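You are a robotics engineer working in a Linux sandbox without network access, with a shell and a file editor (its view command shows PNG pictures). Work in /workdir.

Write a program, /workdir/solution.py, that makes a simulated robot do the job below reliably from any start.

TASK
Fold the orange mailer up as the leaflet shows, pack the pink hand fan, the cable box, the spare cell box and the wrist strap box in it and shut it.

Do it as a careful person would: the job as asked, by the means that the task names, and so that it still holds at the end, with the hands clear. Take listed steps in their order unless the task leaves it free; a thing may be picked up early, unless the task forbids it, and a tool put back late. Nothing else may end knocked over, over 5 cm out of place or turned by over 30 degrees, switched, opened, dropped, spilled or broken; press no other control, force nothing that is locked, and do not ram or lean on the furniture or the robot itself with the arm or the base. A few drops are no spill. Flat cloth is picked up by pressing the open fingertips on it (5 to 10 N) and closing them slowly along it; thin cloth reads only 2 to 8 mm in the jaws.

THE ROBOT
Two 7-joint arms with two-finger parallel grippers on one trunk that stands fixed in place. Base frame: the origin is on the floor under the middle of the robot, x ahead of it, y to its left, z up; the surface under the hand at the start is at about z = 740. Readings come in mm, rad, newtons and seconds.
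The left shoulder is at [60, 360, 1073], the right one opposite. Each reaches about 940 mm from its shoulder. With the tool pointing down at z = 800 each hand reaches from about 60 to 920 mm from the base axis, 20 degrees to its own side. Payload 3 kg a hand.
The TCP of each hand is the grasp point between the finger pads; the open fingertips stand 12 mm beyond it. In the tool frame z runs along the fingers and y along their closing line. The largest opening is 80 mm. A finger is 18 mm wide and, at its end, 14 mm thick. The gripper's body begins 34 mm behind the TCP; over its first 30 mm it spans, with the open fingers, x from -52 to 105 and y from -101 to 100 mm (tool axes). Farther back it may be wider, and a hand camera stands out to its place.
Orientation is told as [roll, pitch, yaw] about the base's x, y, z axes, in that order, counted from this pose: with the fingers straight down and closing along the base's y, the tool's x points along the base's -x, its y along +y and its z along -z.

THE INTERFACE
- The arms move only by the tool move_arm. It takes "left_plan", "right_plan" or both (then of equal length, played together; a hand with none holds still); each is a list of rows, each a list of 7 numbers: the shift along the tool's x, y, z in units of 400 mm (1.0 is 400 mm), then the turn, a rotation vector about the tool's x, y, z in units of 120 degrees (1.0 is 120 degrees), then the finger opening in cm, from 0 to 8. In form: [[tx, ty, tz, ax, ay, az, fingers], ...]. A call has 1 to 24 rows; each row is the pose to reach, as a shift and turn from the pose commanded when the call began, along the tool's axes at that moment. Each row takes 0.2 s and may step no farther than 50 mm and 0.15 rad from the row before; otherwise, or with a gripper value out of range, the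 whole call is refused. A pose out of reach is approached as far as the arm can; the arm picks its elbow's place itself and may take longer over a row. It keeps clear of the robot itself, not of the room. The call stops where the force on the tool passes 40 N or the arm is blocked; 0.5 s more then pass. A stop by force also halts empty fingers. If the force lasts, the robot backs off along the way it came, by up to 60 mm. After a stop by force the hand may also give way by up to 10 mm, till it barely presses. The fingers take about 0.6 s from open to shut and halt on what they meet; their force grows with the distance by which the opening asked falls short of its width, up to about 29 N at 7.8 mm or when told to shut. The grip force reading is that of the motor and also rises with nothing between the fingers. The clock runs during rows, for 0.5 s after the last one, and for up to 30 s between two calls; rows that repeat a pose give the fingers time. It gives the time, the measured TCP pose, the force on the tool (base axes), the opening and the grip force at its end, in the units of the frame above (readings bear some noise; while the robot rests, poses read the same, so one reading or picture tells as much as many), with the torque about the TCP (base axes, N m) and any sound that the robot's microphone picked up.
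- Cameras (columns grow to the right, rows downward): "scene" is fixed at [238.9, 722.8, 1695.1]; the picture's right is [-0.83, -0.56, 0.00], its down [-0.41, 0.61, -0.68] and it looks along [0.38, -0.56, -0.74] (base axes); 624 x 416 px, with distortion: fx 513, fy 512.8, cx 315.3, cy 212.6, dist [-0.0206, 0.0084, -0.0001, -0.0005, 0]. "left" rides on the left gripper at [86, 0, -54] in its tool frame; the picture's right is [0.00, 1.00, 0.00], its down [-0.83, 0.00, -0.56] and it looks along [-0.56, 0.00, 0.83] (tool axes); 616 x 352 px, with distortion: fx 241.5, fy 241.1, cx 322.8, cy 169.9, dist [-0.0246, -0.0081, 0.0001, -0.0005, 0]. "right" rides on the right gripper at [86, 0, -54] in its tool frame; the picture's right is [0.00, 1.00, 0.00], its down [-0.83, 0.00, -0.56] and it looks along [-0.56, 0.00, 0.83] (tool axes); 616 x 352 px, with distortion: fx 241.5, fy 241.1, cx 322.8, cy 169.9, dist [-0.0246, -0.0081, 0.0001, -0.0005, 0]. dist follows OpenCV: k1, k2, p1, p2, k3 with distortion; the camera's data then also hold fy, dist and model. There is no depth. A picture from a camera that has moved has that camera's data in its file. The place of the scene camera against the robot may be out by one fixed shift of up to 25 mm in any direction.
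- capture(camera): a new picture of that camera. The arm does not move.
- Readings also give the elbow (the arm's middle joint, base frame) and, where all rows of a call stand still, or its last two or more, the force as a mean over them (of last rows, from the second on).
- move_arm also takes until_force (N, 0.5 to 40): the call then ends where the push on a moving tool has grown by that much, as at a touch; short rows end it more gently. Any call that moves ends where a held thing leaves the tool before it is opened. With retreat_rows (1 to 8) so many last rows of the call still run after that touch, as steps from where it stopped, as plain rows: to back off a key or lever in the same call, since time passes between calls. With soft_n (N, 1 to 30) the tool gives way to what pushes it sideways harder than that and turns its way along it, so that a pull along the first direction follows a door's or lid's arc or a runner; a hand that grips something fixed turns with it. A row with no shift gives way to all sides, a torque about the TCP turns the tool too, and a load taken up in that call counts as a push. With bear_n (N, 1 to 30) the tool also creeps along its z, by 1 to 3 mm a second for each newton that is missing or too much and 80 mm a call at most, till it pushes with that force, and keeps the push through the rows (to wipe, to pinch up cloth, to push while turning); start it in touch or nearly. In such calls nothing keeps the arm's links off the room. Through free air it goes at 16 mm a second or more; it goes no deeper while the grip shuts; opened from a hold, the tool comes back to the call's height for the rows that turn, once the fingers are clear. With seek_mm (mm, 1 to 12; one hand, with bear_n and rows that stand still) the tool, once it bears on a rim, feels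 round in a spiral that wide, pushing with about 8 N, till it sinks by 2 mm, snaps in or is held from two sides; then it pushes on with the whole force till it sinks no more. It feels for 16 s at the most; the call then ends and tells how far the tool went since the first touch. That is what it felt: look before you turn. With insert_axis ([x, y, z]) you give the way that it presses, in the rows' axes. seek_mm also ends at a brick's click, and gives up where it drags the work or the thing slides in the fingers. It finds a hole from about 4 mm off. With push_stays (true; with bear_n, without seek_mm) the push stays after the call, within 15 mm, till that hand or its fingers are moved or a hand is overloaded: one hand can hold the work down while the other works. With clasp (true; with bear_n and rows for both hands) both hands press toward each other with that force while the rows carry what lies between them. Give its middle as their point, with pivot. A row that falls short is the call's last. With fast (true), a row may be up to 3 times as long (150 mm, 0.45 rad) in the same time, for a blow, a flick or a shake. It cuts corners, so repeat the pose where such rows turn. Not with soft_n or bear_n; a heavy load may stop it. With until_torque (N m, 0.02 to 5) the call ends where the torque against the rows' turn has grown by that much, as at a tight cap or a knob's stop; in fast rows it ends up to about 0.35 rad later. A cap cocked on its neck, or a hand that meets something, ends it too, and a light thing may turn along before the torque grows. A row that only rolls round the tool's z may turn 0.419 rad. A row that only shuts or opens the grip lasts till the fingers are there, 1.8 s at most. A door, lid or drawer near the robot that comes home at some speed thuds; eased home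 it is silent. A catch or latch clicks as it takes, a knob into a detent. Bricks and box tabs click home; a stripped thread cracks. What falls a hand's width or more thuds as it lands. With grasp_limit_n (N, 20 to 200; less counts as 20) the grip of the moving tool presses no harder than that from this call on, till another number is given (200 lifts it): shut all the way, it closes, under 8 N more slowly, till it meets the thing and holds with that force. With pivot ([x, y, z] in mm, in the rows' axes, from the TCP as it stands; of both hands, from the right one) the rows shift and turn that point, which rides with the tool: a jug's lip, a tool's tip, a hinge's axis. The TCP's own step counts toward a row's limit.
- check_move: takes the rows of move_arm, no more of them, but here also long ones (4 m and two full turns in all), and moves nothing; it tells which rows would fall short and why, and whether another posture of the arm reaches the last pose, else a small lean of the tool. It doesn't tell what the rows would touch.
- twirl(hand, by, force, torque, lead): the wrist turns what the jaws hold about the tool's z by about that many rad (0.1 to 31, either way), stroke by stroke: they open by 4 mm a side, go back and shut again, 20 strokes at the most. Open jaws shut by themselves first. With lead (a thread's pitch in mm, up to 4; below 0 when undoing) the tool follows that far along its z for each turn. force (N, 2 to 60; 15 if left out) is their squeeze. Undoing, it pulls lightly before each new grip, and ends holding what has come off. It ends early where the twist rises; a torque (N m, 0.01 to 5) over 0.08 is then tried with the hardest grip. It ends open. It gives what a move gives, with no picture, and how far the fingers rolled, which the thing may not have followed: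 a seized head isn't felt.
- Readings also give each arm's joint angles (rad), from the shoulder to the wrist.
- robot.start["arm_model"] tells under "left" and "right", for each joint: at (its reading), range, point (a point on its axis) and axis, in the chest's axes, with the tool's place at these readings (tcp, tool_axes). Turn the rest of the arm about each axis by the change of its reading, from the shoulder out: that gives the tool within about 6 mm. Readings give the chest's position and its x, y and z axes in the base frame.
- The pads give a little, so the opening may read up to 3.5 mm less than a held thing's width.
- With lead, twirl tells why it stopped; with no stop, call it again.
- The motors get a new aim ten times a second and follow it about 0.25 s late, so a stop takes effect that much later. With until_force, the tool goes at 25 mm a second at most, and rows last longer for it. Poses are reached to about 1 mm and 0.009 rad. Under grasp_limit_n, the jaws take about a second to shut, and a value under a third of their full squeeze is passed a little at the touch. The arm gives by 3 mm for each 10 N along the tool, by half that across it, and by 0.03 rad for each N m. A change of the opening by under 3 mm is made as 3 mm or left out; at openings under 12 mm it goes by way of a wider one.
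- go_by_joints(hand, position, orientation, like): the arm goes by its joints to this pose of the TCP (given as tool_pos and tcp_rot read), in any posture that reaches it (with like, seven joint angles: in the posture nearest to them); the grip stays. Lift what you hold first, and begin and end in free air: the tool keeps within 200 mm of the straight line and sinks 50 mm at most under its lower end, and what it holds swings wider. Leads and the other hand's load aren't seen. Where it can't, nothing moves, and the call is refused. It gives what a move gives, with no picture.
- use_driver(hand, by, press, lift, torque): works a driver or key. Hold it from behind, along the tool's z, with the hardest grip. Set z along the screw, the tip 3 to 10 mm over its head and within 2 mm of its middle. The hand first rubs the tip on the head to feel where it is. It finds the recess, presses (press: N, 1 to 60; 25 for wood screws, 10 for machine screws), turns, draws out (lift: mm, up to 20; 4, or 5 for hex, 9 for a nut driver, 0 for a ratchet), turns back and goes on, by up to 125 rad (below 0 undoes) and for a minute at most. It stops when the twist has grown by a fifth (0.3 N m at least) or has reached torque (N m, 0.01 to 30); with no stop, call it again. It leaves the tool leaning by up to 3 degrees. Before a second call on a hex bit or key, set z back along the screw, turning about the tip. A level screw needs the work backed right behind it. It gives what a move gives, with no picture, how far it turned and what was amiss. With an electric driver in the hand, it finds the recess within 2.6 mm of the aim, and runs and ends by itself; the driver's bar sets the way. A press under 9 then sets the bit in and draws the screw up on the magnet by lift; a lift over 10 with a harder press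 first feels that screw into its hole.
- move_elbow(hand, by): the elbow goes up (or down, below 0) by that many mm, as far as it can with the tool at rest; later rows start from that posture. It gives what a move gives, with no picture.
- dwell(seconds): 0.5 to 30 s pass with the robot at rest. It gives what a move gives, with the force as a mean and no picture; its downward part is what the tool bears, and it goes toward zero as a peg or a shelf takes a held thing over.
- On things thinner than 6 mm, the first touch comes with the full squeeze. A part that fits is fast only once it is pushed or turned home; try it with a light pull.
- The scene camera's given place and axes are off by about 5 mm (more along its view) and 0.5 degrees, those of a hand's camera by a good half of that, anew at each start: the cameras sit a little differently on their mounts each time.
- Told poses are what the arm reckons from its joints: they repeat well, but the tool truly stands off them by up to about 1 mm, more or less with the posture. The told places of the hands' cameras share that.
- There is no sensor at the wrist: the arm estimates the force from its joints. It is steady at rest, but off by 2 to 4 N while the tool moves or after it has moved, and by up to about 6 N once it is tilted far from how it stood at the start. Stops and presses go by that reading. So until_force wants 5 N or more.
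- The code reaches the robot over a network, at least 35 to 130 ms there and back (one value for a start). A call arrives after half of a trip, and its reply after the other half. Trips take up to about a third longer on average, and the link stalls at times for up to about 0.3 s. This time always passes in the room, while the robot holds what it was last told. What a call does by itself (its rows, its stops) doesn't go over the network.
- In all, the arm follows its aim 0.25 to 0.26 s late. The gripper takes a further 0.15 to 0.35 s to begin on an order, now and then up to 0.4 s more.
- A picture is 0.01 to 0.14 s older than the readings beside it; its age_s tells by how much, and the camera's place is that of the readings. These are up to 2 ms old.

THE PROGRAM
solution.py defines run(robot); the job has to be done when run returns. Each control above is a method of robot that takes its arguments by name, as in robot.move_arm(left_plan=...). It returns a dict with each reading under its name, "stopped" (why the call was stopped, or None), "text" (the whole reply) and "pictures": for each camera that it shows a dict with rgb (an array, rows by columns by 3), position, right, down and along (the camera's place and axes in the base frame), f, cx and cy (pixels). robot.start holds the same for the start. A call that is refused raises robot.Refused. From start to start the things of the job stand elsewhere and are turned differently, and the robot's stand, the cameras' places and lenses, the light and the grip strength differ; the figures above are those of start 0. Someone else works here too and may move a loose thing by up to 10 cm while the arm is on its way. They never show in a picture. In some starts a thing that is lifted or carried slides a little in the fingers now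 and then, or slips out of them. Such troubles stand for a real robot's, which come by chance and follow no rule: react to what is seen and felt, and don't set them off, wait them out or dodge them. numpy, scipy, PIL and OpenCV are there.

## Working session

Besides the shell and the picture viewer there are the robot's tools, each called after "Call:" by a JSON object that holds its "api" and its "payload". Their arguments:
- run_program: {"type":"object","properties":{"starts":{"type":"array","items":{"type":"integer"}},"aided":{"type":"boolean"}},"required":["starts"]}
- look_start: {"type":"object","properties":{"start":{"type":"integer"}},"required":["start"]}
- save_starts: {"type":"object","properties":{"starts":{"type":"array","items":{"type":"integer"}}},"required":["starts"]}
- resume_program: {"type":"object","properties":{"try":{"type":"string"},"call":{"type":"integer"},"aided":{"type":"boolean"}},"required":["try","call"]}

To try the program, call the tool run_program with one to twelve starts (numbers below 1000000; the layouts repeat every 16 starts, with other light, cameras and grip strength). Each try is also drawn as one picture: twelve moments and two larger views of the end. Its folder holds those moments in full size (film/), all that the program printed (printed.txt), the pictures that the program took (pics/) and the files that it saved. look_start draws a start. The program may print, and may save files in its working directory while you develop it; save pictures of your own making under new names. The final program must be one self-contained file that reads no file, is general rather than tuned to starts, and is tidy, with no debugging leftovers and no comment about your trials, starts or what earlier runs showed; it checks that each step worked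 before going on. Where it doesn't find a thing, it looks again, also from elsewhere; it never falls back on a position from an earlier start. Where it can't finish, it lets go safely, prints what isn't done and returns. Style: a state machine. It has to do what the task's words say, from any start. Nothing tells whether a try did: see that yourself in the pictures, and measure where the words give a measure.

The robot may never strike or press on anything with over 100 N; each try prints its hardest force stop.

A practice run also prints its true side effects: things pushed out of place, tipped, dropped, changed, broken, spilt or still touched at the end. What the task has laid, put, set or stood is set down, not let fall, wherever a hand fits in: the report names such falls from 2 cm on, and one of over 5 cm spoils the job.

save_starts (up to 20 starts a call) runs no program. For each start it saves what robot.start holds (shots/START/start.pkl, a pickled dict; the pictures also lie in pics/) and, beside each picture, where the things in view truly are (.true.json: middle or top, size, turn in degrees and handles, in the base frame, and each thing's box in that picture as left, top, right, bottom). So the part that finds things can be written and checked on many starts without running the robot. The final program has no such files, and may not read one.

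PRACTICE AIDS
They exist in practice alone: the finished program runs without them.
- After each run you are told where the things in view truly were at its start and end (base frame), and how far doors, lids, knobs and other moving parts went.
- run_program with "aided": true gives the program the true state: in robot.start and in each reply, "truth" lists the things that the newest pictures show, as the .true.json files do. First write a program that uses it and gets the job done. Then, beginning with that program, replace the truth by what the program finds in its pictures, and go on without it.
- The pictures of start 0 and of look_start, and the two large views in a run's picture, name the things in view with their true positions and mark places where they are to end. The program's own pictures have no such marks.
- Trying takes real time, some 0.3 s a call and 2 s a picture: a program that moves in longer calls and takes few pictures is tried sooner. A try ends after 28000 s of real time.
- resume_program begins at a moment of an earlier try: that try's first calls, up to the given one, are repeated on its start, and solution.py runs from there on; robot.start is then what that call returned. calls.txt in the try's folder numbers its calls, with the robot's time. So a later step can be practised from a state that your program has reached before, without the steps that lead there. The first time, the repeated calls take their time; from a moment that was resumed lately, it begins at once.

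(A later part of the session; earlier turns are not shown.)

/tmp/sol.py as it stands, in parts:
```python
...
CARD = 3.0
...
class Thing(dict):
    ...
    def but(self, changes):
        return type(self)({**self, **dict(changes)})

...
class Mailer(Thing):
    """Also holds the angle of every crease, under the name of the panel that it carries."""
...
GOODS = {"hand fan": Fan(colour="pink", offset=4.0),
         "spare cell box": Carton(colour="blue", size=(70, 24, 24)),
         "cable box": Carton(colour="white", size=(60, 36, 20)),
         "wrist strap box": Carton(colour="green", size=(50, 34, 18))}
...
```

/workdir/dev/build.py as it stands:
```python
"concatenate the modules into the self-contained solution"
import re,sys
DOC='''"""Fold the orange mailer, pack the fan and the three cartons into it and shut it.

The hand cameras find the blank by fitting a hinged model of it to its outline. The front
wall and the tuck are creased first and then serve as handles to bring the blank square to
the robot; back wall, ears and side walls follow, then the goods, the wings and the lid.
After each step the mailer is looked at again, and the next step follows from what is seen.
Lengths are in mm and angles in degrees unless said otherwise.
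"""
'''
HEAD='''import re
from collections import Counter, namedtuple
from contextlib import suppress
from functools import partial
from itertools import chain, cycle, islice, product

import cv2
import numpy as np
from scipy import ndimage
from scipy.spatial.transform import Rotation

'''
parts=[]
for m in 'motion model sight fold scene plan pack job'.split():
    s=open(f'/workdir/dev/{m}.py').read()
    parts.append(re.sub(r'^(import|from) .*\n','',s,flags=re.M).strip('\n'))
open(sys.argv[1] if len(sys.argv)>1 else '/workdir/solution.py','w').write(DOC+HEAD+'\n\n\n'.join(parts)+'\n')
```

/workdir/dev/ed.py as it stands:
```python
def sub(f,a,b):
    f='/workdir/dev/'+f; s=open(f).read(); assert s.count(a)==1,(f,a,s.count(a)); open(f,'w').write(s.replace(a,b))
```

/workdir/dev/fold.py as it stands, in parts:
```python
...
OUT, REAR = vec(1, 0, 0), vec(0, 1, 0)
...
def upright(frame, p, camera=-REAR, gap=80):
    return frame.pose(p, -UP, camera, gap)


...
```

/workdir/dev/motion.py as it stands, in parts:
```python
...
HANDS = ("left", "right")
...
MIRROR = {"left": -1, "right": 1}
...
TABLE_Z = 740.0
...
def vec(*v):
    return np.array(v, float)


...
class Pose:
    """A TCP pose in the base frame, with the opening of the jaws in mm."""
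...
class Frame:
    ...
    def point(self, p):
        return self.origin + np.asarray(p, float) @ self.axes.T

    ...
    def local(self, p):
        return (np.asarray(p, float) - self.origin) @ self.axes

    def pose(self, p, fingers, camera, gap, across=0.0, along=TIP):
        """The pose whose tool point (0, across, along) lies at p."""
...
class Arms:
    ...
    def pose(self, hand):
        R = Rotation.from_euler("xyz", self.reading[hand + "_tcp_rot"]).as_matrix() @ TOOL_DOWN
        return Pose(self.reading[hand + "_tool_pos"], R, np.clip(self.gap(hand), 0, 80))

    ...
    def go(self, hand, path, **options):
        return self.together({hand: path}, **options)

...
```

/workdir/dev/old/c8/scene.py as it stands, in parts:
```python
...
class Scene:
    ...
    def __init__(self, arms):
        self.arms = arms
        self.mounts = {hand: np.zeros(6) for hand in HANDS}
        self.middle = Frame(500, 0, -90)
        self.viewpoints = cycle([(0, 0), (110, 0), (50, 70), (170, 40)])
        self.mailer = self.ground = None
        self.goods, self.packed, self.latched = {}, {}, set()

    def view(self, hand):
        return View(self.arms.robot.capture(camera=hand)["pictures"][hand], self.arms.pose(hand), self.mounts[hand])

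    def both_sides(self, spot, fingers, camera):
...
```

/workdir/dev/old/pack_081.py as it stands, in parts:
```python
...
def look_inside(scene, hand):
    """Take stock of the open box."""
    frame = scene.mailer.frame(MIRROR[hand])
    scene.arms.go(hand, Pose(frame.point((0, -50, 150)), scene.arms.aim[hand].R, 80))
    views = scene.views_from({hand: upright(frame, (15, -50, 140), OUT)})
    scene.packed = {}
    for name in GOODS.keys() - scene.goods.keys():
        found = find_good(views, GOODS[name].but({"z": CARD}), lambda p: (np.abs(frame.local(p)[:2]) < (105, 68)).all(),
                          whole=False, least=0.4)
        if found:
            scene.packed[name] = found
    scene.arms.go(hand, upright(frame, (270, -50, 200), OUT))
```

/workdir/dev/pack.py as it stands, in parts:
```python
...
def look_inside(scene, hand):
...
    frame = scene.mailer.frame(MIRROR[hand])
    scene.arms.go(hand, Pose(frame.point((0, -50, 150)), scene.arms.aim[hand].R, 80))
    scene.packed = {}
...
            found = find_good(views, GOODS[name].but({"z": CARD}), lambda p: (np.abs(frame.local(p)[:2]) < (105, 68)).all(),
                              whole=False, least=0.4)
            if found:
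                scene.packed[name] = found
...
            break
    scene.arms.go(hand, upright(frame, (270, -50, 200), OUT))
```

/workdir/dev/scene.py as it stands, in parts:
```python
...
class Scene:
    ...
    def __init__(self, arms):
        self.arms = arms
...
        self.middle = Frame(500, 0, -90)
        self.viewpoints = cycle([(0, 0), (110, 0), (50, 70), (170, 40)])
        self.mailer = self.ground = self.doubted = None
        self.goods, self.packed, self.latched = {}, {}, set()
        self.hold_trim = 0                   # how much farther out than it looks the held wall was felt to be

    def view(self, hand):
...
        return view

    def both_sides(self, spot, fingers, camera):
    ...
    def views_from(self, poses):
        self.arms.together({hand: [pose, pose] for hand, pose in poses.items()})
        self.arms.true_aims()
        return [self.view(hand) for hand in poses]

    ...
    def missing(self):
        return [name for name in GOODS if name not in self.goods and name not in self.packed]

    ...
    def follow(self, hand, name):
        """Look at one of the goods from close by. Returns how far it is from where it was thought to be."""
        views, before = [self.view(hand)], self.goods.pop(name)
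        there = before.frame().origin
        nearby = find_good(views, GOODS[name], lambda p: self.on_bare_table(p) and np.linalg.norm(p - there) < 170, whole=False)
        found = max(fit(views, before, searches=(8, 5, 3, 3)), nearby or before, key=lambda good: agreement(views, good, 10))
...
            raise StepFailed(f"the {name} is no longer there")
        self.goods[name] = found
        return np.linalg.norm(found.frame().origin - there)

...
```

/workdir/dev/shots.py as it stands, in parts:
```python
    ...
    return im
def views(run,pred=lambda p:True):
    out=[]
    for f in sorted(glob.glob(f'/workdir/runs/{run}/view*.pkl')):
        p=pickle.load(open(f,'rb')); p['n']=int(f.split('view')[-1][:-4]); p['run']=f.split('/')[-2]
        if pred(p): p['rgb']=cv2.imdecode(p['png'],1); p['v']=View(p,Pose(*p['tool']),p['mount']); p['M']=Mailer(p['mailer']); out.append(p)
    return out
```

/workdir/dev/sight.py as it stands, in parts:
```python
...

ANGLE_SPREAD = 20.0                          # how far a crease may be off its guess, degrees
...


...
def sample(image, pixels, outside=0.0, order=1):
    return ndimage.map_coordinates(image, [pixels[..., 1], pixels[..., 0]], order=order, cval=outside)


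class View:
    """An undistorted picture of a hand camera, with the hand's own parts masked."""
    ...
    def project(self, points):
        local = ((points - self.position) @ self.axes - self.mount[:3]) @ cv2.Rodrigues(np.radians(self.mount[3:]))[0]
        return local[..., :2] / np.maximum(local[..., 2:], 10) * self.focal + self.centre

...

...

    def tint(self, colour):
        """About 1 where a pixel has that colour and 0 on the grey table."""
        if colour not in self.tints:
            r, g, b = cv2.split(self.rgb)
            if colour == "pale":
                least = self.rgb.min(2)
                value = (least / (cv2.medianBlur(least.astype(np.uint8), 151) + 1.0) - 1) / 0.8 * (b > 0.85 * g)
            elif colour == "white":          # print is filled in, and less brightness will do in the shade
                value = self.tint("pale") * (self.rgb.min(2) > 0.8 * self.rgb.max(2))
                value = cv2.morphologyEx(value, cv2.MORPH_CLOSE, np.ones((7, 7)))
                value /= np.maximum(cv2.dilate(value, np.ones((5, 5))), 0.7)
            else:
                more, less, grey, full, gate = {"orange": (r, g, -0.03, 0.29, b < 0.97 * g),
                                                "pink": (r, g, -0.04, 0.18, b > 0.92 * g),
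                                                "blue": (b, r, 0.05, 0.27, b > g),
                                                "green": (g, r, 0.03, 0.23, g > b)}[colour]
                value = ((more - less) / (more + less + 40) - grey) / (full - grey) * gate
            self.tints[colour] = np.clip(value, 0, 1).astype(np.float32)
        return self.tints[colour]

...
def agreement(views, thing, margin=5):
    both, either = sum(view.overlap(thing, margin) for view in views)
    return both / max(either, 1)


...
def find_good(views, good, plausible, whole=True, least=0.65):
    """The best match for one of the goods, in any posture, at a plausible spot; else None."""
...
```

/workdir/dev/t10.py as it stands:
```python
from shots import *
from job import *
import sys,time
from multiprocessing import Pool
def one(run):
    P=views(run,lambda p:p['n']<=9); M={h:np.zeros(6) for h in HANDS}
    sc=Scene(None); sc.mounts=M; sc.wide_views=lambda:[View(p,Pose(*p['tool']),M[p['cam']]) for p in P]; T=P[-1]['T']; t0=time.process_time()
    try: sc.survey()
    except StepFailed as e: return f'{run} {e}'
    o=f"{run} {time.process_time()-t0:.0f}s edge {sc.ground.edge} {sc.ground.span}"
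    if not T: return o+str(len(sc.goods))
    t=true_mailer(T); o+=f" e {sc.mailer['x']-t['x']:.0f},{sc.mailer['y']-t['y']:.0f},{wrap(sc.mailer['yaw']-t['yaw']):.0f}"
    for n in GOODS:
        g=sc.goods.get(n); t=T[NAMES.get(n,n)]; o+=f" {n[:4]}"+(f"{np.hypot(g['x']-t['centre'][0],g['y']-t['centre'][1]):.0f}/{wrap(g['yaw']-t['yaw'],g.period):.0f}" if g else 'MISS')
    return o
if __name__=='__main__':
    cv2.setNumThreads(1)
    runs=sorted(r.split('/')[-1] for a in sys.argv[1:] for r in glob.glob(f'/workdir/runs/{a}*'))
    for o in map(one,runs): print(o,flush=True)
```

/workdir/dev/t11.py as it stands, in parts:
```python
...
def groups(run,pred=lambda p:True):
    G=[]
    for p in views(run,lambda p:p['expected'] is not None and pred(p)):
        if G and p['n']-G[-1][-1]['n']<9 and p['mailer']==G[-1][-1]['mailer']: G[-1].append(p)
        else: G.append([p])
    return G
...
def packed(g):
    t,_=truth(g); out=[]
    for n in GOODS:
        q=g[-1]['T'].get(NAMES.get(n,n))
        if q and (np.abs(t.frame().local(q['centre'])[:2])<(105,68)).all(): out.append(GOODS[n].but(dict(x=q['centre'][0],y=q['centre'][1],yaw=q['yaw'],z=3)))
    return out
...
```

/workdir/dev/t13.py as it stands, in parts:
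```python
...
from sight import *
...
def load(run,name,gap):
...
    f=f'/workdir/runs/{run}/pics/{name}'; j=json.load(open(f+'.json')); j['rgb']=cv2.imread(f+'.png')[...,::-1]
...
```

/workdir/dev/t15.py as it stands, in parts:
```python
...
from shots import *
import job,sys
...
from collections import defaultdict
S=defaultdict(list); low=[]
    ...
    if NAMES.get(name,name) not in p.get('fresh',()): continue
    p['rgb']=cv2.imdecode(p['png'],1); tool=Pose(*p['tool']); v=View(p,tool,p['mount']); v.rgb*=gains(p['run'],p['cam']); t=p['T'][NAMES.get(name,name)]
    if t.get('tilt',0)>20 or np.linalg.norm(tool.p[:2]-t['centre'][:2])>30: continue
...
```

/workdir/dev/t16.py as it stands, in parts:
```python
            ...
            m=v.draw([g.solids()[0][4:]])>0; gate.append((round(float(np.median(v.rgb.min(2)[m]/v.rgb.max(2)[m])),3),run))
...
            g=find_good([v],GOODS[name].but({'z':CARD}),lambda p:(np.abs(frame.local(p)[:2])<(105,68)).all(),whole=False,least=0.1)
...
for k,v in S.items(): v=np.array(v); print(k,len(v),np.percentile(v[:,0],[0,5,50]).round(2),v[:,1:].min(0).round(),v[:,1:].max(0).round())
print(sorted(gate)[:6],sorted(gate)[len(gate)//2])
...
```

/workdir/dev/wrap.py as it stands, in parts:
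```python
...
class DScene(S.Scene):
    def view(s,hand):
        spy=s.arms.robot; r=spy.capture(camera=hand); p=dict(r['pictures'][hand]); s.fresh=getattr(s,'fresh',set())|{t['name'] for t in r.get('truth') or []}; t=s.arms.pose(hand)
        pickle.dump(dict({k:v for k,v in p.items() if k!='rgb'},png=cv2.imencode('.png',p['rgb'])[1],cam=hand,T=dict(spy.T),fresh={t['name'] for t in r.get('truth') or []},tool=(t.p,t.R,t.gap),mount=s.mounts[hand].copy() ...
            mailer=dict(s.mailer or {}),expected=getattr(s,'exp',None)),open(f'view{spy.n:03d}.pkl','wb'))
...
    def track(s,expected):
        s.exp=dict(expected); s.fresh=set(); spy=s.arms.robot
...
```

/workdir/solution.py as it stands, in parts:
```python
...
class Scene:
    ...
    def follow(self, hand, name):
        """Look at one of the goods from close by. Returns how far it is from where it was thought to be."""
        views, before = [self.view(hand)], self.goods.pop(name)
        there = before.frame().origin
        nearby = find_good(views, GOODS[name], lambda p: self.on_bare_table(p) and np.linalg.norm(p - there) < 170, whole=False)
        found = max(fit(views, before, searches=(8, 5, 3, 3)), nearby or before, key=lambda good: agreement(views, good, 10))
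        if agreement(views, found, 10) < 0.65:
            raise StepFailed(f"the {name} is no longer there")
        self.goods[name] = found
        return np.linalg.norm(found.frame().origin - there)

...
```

```bash
cd /workdir/dev; cp pack.py old/pack_081.py; python - <<'E'
from ed import sub
sub('sight.py','''ANGLE_SPREAD = 20.0                          # how far a crease may be off its guess, degrees
''','''ANGLE_SPREAD = 20.0                          # how far a crease may be off its guess, degrees
TABLE_GREY = vec(0.95, 1.0, 1.015)
''')
sub('sight.py','''    def tint(self, colour):
''','''    def white_balance(self):
        """The channel gains that would take the camera's colour cast off the table."""
        x, y = np.mgrid[420:720:5, -450:450:5]
        pixels = self.project(np.dstack([x, y, np.full(x.shape, TABLE_Z)]))
        colours = np.dstack([sample(c, pixels) for c in cv2.split(self.rgb)])[sample(self.seen, pixels) > 0.9]
        greys = np.vstack([colours[colours.min(1) > 0.65 * colours.max(1)], TABLE_GREY])
        return np.clip(TABLE_GREY / np.median(greys / greys[:, 1:2], 0), 0.88, 1.12)

    def tint(self, colour):
''')
sub('scene.py','''        self.mounts = {hand: np.zeros(6) for hand in HANDS}
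''','''        self.mounts, self.gains = {hand: np.zeros(6) for hand in HANDS}, {}
''')
sub('scene.py','''        return View(self.arms.robot.capture(camera=hand)["pictures"][hand], self.arms.pose(hand), self.mounts[hand])
''','''        view = View(self.arms.robot.capture(camera=hand)["pictures"][hand], self.arms.pose(hand), self.mounts[hand])
        if hand not in self.gains:
            self.gains[hand] = view.white_balance()
        view.rgb *= self.gains[hand]
        return view
''')
sub('scene.py','''        if agreement(views, found, 10) < 0.65:''','''        if agreement(views, found, 10) < 0.5:''')
sub('pack.py','''    """Take stock of the open box."""
    frame = scene.mailer.frame(MIRROR[hand])
    scene.arms.go(hand, Pose(frame.point((0, -50, 150)), scene.arms.aim[hand].R, 80))
    views = scene.views_from({hand: upright(frame, (15, -50, 140), OUT)})
    scene.packed = {}
    for name in GOODS.keys() - scene.goods.keys():
        found = find_good(views, GOODS[name].but({"z": CARD}), lambda p: (np.abs(frame.local(p)[:2]) < (105, 68)).all(),
                          whole=False, least=0.4)
        if found:
            scene.packed[name] = found
''','''    """Take stock of the open box, from further places as long as something is missed."""
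    frame = scene.mailer.frame(MIRROR[hand])
    scene.arms.go(hand, Pose(frame.point((0, -50, 150)), scene.arms.aim[hand].R, 80))
    scene.packed = {}
    for x in (15, -20, -55):
        views = scene.views_from({hand: upright(frame, (x, -50, 140), OUT)})
        for name in scene.missing():
            found = find_good(views, GOODS[name].but({"z": CARD}), lambda p: (np.abs(frame.local(p)[:2]) < (105, 68)).all(),
                              whole=False, least=0.4)
            if found:
                scene.packed[name] = found
        if not scene.missing():
            break
''')
sub('wrap.py','''        return S.View(p,t,s.mounts[hand])
''','''        v=S.View(p,t,s.mounts[hand])
        if hand not in s.gains: s.gains[hand]=v.white_balance()
        v.rgb*=s.gains[hand]; return v
''')
sub('t13.py','''def load(run,name,gap):''','''import glob,functools
@functools.cache
def gains(run,cam):
    f=min(glob.glob(f'/workdir/runs/{run}/pics/*{cam}.json'),key=lambda f:int(f.split('/')[-1].split('_')[0]) or 999)
    return raw(run,f.split('/')[-1][:-5],80).white_balance()
def load(run,name,gap):
    v=raw(run,name,gap); v.rgb*=gains(run,name.split('_')[1]); return v
def raw(run,name,gap):''')
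sub('t15.py',"v=View(p,tool,p['mount']);","v=View(p,tool,p['mount']); v.rgb*=gains(p['run'],p['cam']);")
sub('t15.py',"import job,sys","import job,sys\nfrom t13 import gains")
sub('t16.py',"for k,v in S.items(): v=np.array(v)","""    for k,absent in ((0,list(GOODS)[1:]),(1,list(GOODS)[1:]),(2,list(GOODS)[2:])):
        if k and len(fs)!=4 or k==1: continue
        v=load(run,fs[k//2].split('/')[-1][:-5],80)
        for name in absent:
            g=find_good([v],GOODS[name].but({'z':CARD}),lambda p:(np.abs(frame.local(p)[:2])<(105,68)).all(),whole=False,least=0.1)
            if g: print('false',run,name,round(agreement([v],g,9),2))
for k,v in S.items(): v=np.array(v)""")
E
python t16.py; cp ../v/m.png ../v/e.png; python t15.py; python t13.py | grep true; python - <<'E'
from t13 import *
G=np.array([gains(d.split('/')[-1],h) for d in sorted(glob.glob('/workdir/runs/07[2679]*')+glob.glob('/workdir/runs/08*')) for h in HANDS]); print(np.percentile(G,[0,5,50,95,100],axis=0).round(3)); print(gains('077_start98','right'))
E
```

```text
hand fan 61 [0.89 0.9  0.92] [-12.  22.] [ 8. 34.]
spare cell box 61 [0.47 0.52 0.58] [-84. -38.] [-15. -13.]
cable box 61 [0.74 0.75 0.79] [-29. -31.] [ -9. -18.]
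wrist strap box 61 [0.68 0.7  0.76] [ 40. -34.] [ 56. -22.]
[(0.927, '081_start134'), (0.929, '077_start94'), (0.931, '079_start114'), (0.932, '076_start92'), (0.932, '077_start106'), (0.932, '079_start113')] (0.948, '068_start57')
[(0.47, '081_start1002', 'spare cell box'), (0.48, '072_start66', 'spare cell box'), (0.5, '076_start81', 'spare cell box'), (0.52, '079_start112', 'spare cell box'), (0.53, '072_start64', 'spare cell box'), (0.54, '077_start98', 'spare cell box'), (0.54, '076_start91', 'spare cell box'), (0.54, '080_start121', 'spare cell box')]
cable lo 45 agree [0.75 0.77 0.89] neg [0.7  0.81] err mean [-0.3 -0.3  0. ] max [3.4 2.  0.9]
cable hi 46 agree [0.83 0.85 0.89] neg [0.67 0.73] err mean [-0.3 -0.3  0. ] max [2.8 1.9 0.6]
hand  lo 71 agree [0.76 0.84 0.9 ] neg [0.82 0.92] err mean [ 2.5 -0.1 -0.7] max [6.5 3.8 3.7]
hand  hi 71 agree [0.84 0.87 0.9 ] neg [0.77 0.92] err mean [ 2.2 -0.2 -0.4] max [5.1 2.6 1.5]
spare lo 46 agree [0.9  0.92 0.96] neg [0.81 0.89] err mean [ 0.1 -0.2 -0.1] max [2.8 2.8 0.8]
spare hi 47 agree [0.94 0.95 0.96] neg [0.81 0.97] err mean [-0.1 -0.2 -0.1] max [2.1 2.7 0.8]
wrist lo 41 agree [0.83 0.85 0.91] neg [0.39 0.63] err mean [ 0.1 -0.  -0.2] max [3.5 2.2 1.6]
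wrist hi 43 agree [0.85 0.88 0.93] neg [0.36 0.59] err mean [ 0.1 -0.  -0.1] max [2.4 2.6 0.9]
[(np.float64(0.75), '079_start117', 398), (np.float64(0.76), '076_start92', 361), (np.float64(0.77), '077_start105', 469), (np.float64(0.77), '077_start104', 420), (np.float64(0.78), '077_start107', 389), (np.float64(0.79), '072_start64', 366), (np.float64(0.79), '076_start93', 396), (np.float64(0.81), '079_start110', 311)]
081_start133 437_right true 0.75 fit [np.float64(496.3), np.float64(-458.3), np.float64(5.6)] 0.88
081_start133 439_right true 0.65 fit [np.float64(497.7), np.float64(-458.5), np.float64(5.0)] 0.8
081_start2003 448_right true 0.72 fit [np.float64(392.4), np.float64(-336.2), np.float64(173.9)] 0.88
081_start2003 450_right true 0.69 fit [np.float64(393.0), np.float64(-336.5), np.float64(173.8)] 0.85
[[0.925 1.    0.895]
 [0.954 1.    0.939]
 [1.008 1.    0.994]
 [1.074 1.    1.042]
 [1.109 1.    1.071]]
[0.92458348 1.         1.07071464]
```

View /workdir/v/e.png

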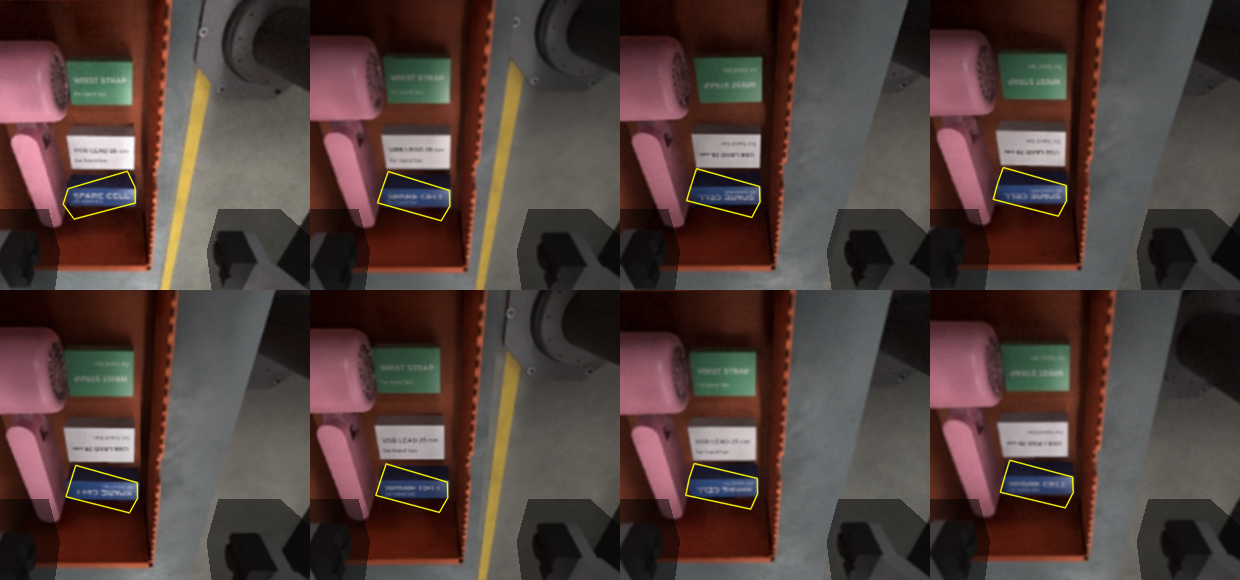

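```bash
cd /workdir/dev; python - <<'E'
from ed import sub
sub('pack.py','whole=False, least=0.4)','whole=False, least=0.33)')
sub('shots.py',"p['M']=Mailer(p['mailer']); out.append(p)","p['M']=Mailer(p['mailer']); out.append(p); p['v'].rgb*=G(p)")
sub('shots.py',"def views(run,pred","def G(p):\n    import os,t13; return 1 if os.environ.get('NOWB') else t13.gains(p['run'],p['cam'])\ndef views(run,pred")
sub('t10.py',"sc.wide_views=lambda:[View(p,Pose(*p['tool']),M[p['cam']]) for p in P]","sc.wide_views=lambda:[setattr(p['v'],'mount',M[p['cam']]) or p['v'] for p in P]")
E
(OMP_NUM_THREADS=1 python t10.py 076 077 079 > /tmp/t10_wb.txt &) ; export OMP_NUM_THREADS=1; R=077_start98,079_start110,079_start113,076_start85; NOWB=1 python t11.py $R > /tmp/t11_old.txt; python t11.py $R > /tmp/t11_wb.txt; python - <<'E'
import re,numpy as np
for f in('old','wb'):
    L=open(f'/tmp/t11_{f}.txt').read().splitlines(); A=np.array([[float(x) for x in re.search(r' A([\d.]+)/[\d.]+ e([-\d.]+),([-\d.]+),([-\d.]+)',l).groups()] for l in L])
    print(f,len(L),'agree',np.percentile(A[:,0],[0,10,50]),'err',np.percentile(np.abs(A[:,1:]),[50,95],axis=0).round(1).tolist(),'angle misses',sum(l.count('=') for l in L))
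E
```

```text
old 84 agree [0.92 0.93 0.95] err [[0.5, 0.8, 0.2], [1.7, 1.8, 0.6]] angle misses 334
wb 84 agree [0.92 0.93 0.95] err [[0.6, 0.7, 0.2], [1.4, 1.8, 0.6]] angle misses 324
```

```bash
cd /workdir/dev; while pgrep -f t10.py >/dev/null && [ $(wc -l < /tmp/t10_wb.txt) -lt 30 ]; do sleep 5; done; paste -d'|' <(cut -d' ' -f1,4- /tmp/t10_old.txt | sed 's/_start/_/; s/hand//;s/spar//;s/cabl//;s/wris//; s/\.0//; s/\.//g') <(cut -d' ' -f4- /tmp/t10_wb.txt | sed 's/hand//;s/spar//;s/cabl//;s/wris//; s/\.0//; s/\.//g') | tr -s ' '
```

```text
076_80 350 [-525 585] e 0,-0,0 3/-0 2/0 2/-0 2/-2|350 [-525 585] e 0,-0,0 3/-0 2/-1 2/-0 2/-2
076_81 350 [-530 740] e -0,0,0 1/-0 2/-1 2/1 1/1|350 [-530 740] e -1,0,0 1/-1 1/-1 2/1 1/1
076_83 300 [-575 710] e 1,-1,0 1/-2 1/0 1/-0 1/-0|295 [-580 710] e 1,-1,0 1/-2 1/0 1/0 2/-0
076_85 295 [-575 715] e 1,1,-0 0/-1 1/-0 0/-0 2/-2|295 [-575 715] e 1,1,-0 0/-1 2/-0 1/-1 3/-2
076_86 350 [-575 540] e 1,0,0 3/-0 1/1 1/-0 1/0|350 [-575 540] e 1,0,0 3/-0 1/1 1/-0 1/0
076_87 245 [-525 735] e -0,0,-0 1/-0 0/1 1/-0 1/0|245 [-525 735] e -0,0,-0 1/-0 0/1 1/-0 1/0
076_91 350 [-575 535] e 0,0,-1 2/-1 2/0 2/-0 1/-2|350 [-575 535] e 0,-0,-1 2/-0 2/-0 2/-0 2/-2
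076_92 400 [-480 635] e -1,1,0 3/0 1/-0 2/-1 1/0|400 [-480 635] e -1,1,0 1/0 1/-0 2/-1 1/0
076_93 345 [-580 540] e 0,-1,0 2/-0 3/-2 2/1 3/0|345 [-575 705] e -0,-1,0 1/-0 2/-2 2/0 7/1
076_94 300 [-525 740] e -2,1,0 2/-1 6/1 3/0 4/-0|300 [-525 740] e -2,1,0 2/-1 8/3 3/0 4/-1
077_100 245 [-575 735] e -1,-0,-0 2/-0 2/-0 0/0 1/-1|245 [-575 735] e -1,-0,-0 2/-0 2/-0 0/0 1/-2
077_104 250 [-525 740] e 1,-0,0 3/-1 2/1 1/-0 2/-0|250 [-525 740] e 1,-0,0 3/-1 2/1 0/0 3/1
077_105 345 [-525 740] e 1,-0,0 2/-0 5/0 2/1 3/1|345 [-525 740] e 1,-0,0 1/0 5/0 2/1 3/1
077_106 400 [-425 735] e -1,0,0 1/-1 1/0 1/2 1/0|400 [-425 735] e -1,0,0 1/-1 2/0 0/1 1/0
077_107 350 [-575 535] e -0,1,-1 2/-1 2/-0 1/-0 1/-0|350 [-575 535] e -0,1,-1 2/-1 1/0 1/-0 1/-1
077_108 400 [-475 635] e -2,-0,0 4/0 1/-0 2/-0 3/0|400 [-475 635] e -2,0,0 3/-0 1/-0 2/-0 2/0
077_109 350 [-575 705] e 0,1,0 1/-0 3/-3 1/0 14/-0|350 [-575 535] e 0,1,0 1/-0 1/-2 1/-0 6/0
077_94 295 [-525 740] e -2,1,0 1/-1 6/1 4/0 4/-0|300 [-525 740] e -2,1,0 2/-1 7/3 4/0 4/-0
077_95 250 [-575 735] e 1,-2,-1 1/-1 2/0 4/-0 1/1|250 [-580 735] e 1,-2,-1 1/-1 2/-0 5/-0 1/1
077_98 400 [-525 580] e -1,-0,-0 2/-1 3/0 4/-0 6/-0|400 [-525 580] e -1,0,-0 2/-1 3/1 3/-0 4/-0
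079_110 300 [-525 740] e 0,0,0 2/-1 2/5 1/0 1/0|300 [-525 740] e 0,0,0 2/-0 2/4 1/0 1/0
079_111 245 [-575 735] e 0,1,-1 2/-1 1/-0 1/0 1/-0|245 [-575 735] e 0,1,-1 2/-1 1/0 1/0 3/-0
079_112 345 [-525 740] e -1,-0,1 3/-0 0/1 3/0 1/-1|345 [-525 740] e -1,-0,1 3/0 1/1 3/0 1/-1
079_113 345 [-525 735] e -0,1,1 3/-0 2/-1 1/1 3/1|350 [-525 740] e -1,1,1 3/-1 3/-0 2/1 3/1
079_114 400 [-530 590] e 2,-0,0 2/-0 3/-0 2/-1 2/-1|400 [-530 585] e 1,-1,0 2/-1 1/2 1/-0 1/-0
079_115 295 [-575 715] e 1,1,1 2/-0 2/0 2/-0 2/0|295 [-575 720] e 1,1,1 2/-1 2/0 2/-0 2/-0
079_116 245 [-575 735] e -0,-0,-0 2/-0 1/-0 1/0 1/-4|245 [-575 735] e -0,-0,-0 2/-1 2/0 1/0 1/-3
079_117 295 [-575 715] e 1,1,-0 0/-0 2/-0 1/0 3/-0|295 [-575 715] e 1,1,-0 0/-1 2/-0 2/0 3/0
079_118 345 [-575 705] e -0,1,1 2/0 3/1 3/0 3/0|345 [-575 705] e -0,1,0 2/0 3/1 3/0 3/-0
079_119 250 [-530 740] e 1,-1,-1 4/-1 2/0 1/-1 1/1|250 [-525 740] e 1,-1,-1 4/-1 1/0 1/-1 1/-1
```

```bash
cd /workdir; python dev/build.py; python -m py_compile solution.py; diff dev/old/solution_080.py solution.py; cp solution.py dev/old/solution_082.py
```

```text
426a427
> TABLE_GREY = vec(0.95, 1.0, 1.015)
481a483,490
>     def white_balance(self):
>         """The channel gains that would take the camera's colour cast off the table."""
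>         x, y = np.mgrid[420:720:5, -450:450:5]
>         pixels = self.project(np.dstack([x, y, np.full(x.shape, TABLE_Z)]))
>         colours = np.dstack([sample(c, pixels) for c in cv2.split(self.rgb)])[sample(self.seen, pixels) > 0.9]
>         greys = np.vstack([colours[colours.min(1) > 0.65 * colours.max(1)], TABLE_GREY])
>         return np.clip(TABLE_GREY / np.median(greys / greys[:, 1:2], 0), 0.88, 1.12)
> 
489c498
<             elif colour == "white":
---
>             elif colour == "white":          # print is filled in, and less brightness will do in the shade
490a500,501
>                 value = cv2.morphologyEx(value, cv2.MORPH_CLOSE, np.ones((7, 7)))
>                 value /= np.maximum(cv2.dilate(value, np.ones((5, 5))), 0.7)
1160c1171
<         self.mounts = {hand: np.zeros(6) for hand in HANDS}
---
>         self.mounts, self.gains = {hand: np.zeros(6) for hand in HANDS}, {}
1168c1179,1183
<         return View(self.arms.robot.capture(camera=hand)["pictures"][hand], self.arms.pose(hand), self.mounts[hand])
---
>         view = View(self.arms.robot.capture(camera=hand)["pictures"][hand], self.arms.pose(hand), self.mounts[hand])
>         if hand not in self.gains:
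>             self.gains[hand] = view.white_balance()
>         view.rgb *= self.gains[hand]
>         return view
1228c1243
<         if agreement(views, found, 10) < 0.65:
---
>         if agreement(views, found, 10) < 0.5:
1527c1542
<     """Take stock of the open box."""
---
>     """Take stock of the open box, from further places as long as something is missed."""
1530d1544
<     views = scene.views_from({hand: upright(frame, (15, -50, 140), OUT)})
1532,1536c1546,1554
<     for name in GOODS.keys() - scene.goods.keys():
<         found = find_good(views, GOODS[name].but({"z": CARD}), lambda p: (np.abs(frame.local(p)[:2]) < (105, 68)).all(),
<                           whole=False, least=0.4)
<         if found:
<             scene.packed[name] = found
---
>     for x in (15, -20, -55):
>         views = scene.views_from({hand: upright(frame, (x, -50, 140), OUT)})
>         for name in scene.missing():
>             found = find_good(views, GOODS[name].but({"z": CARD}), lambda p: (np.abs(frame.local(p)[:2]) < (105, 68)).all(),
>                               whole=False, least=0.33)
>             if found:
>                 scene.packed[name] = found
>         if not scene.missing():
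>             break
```

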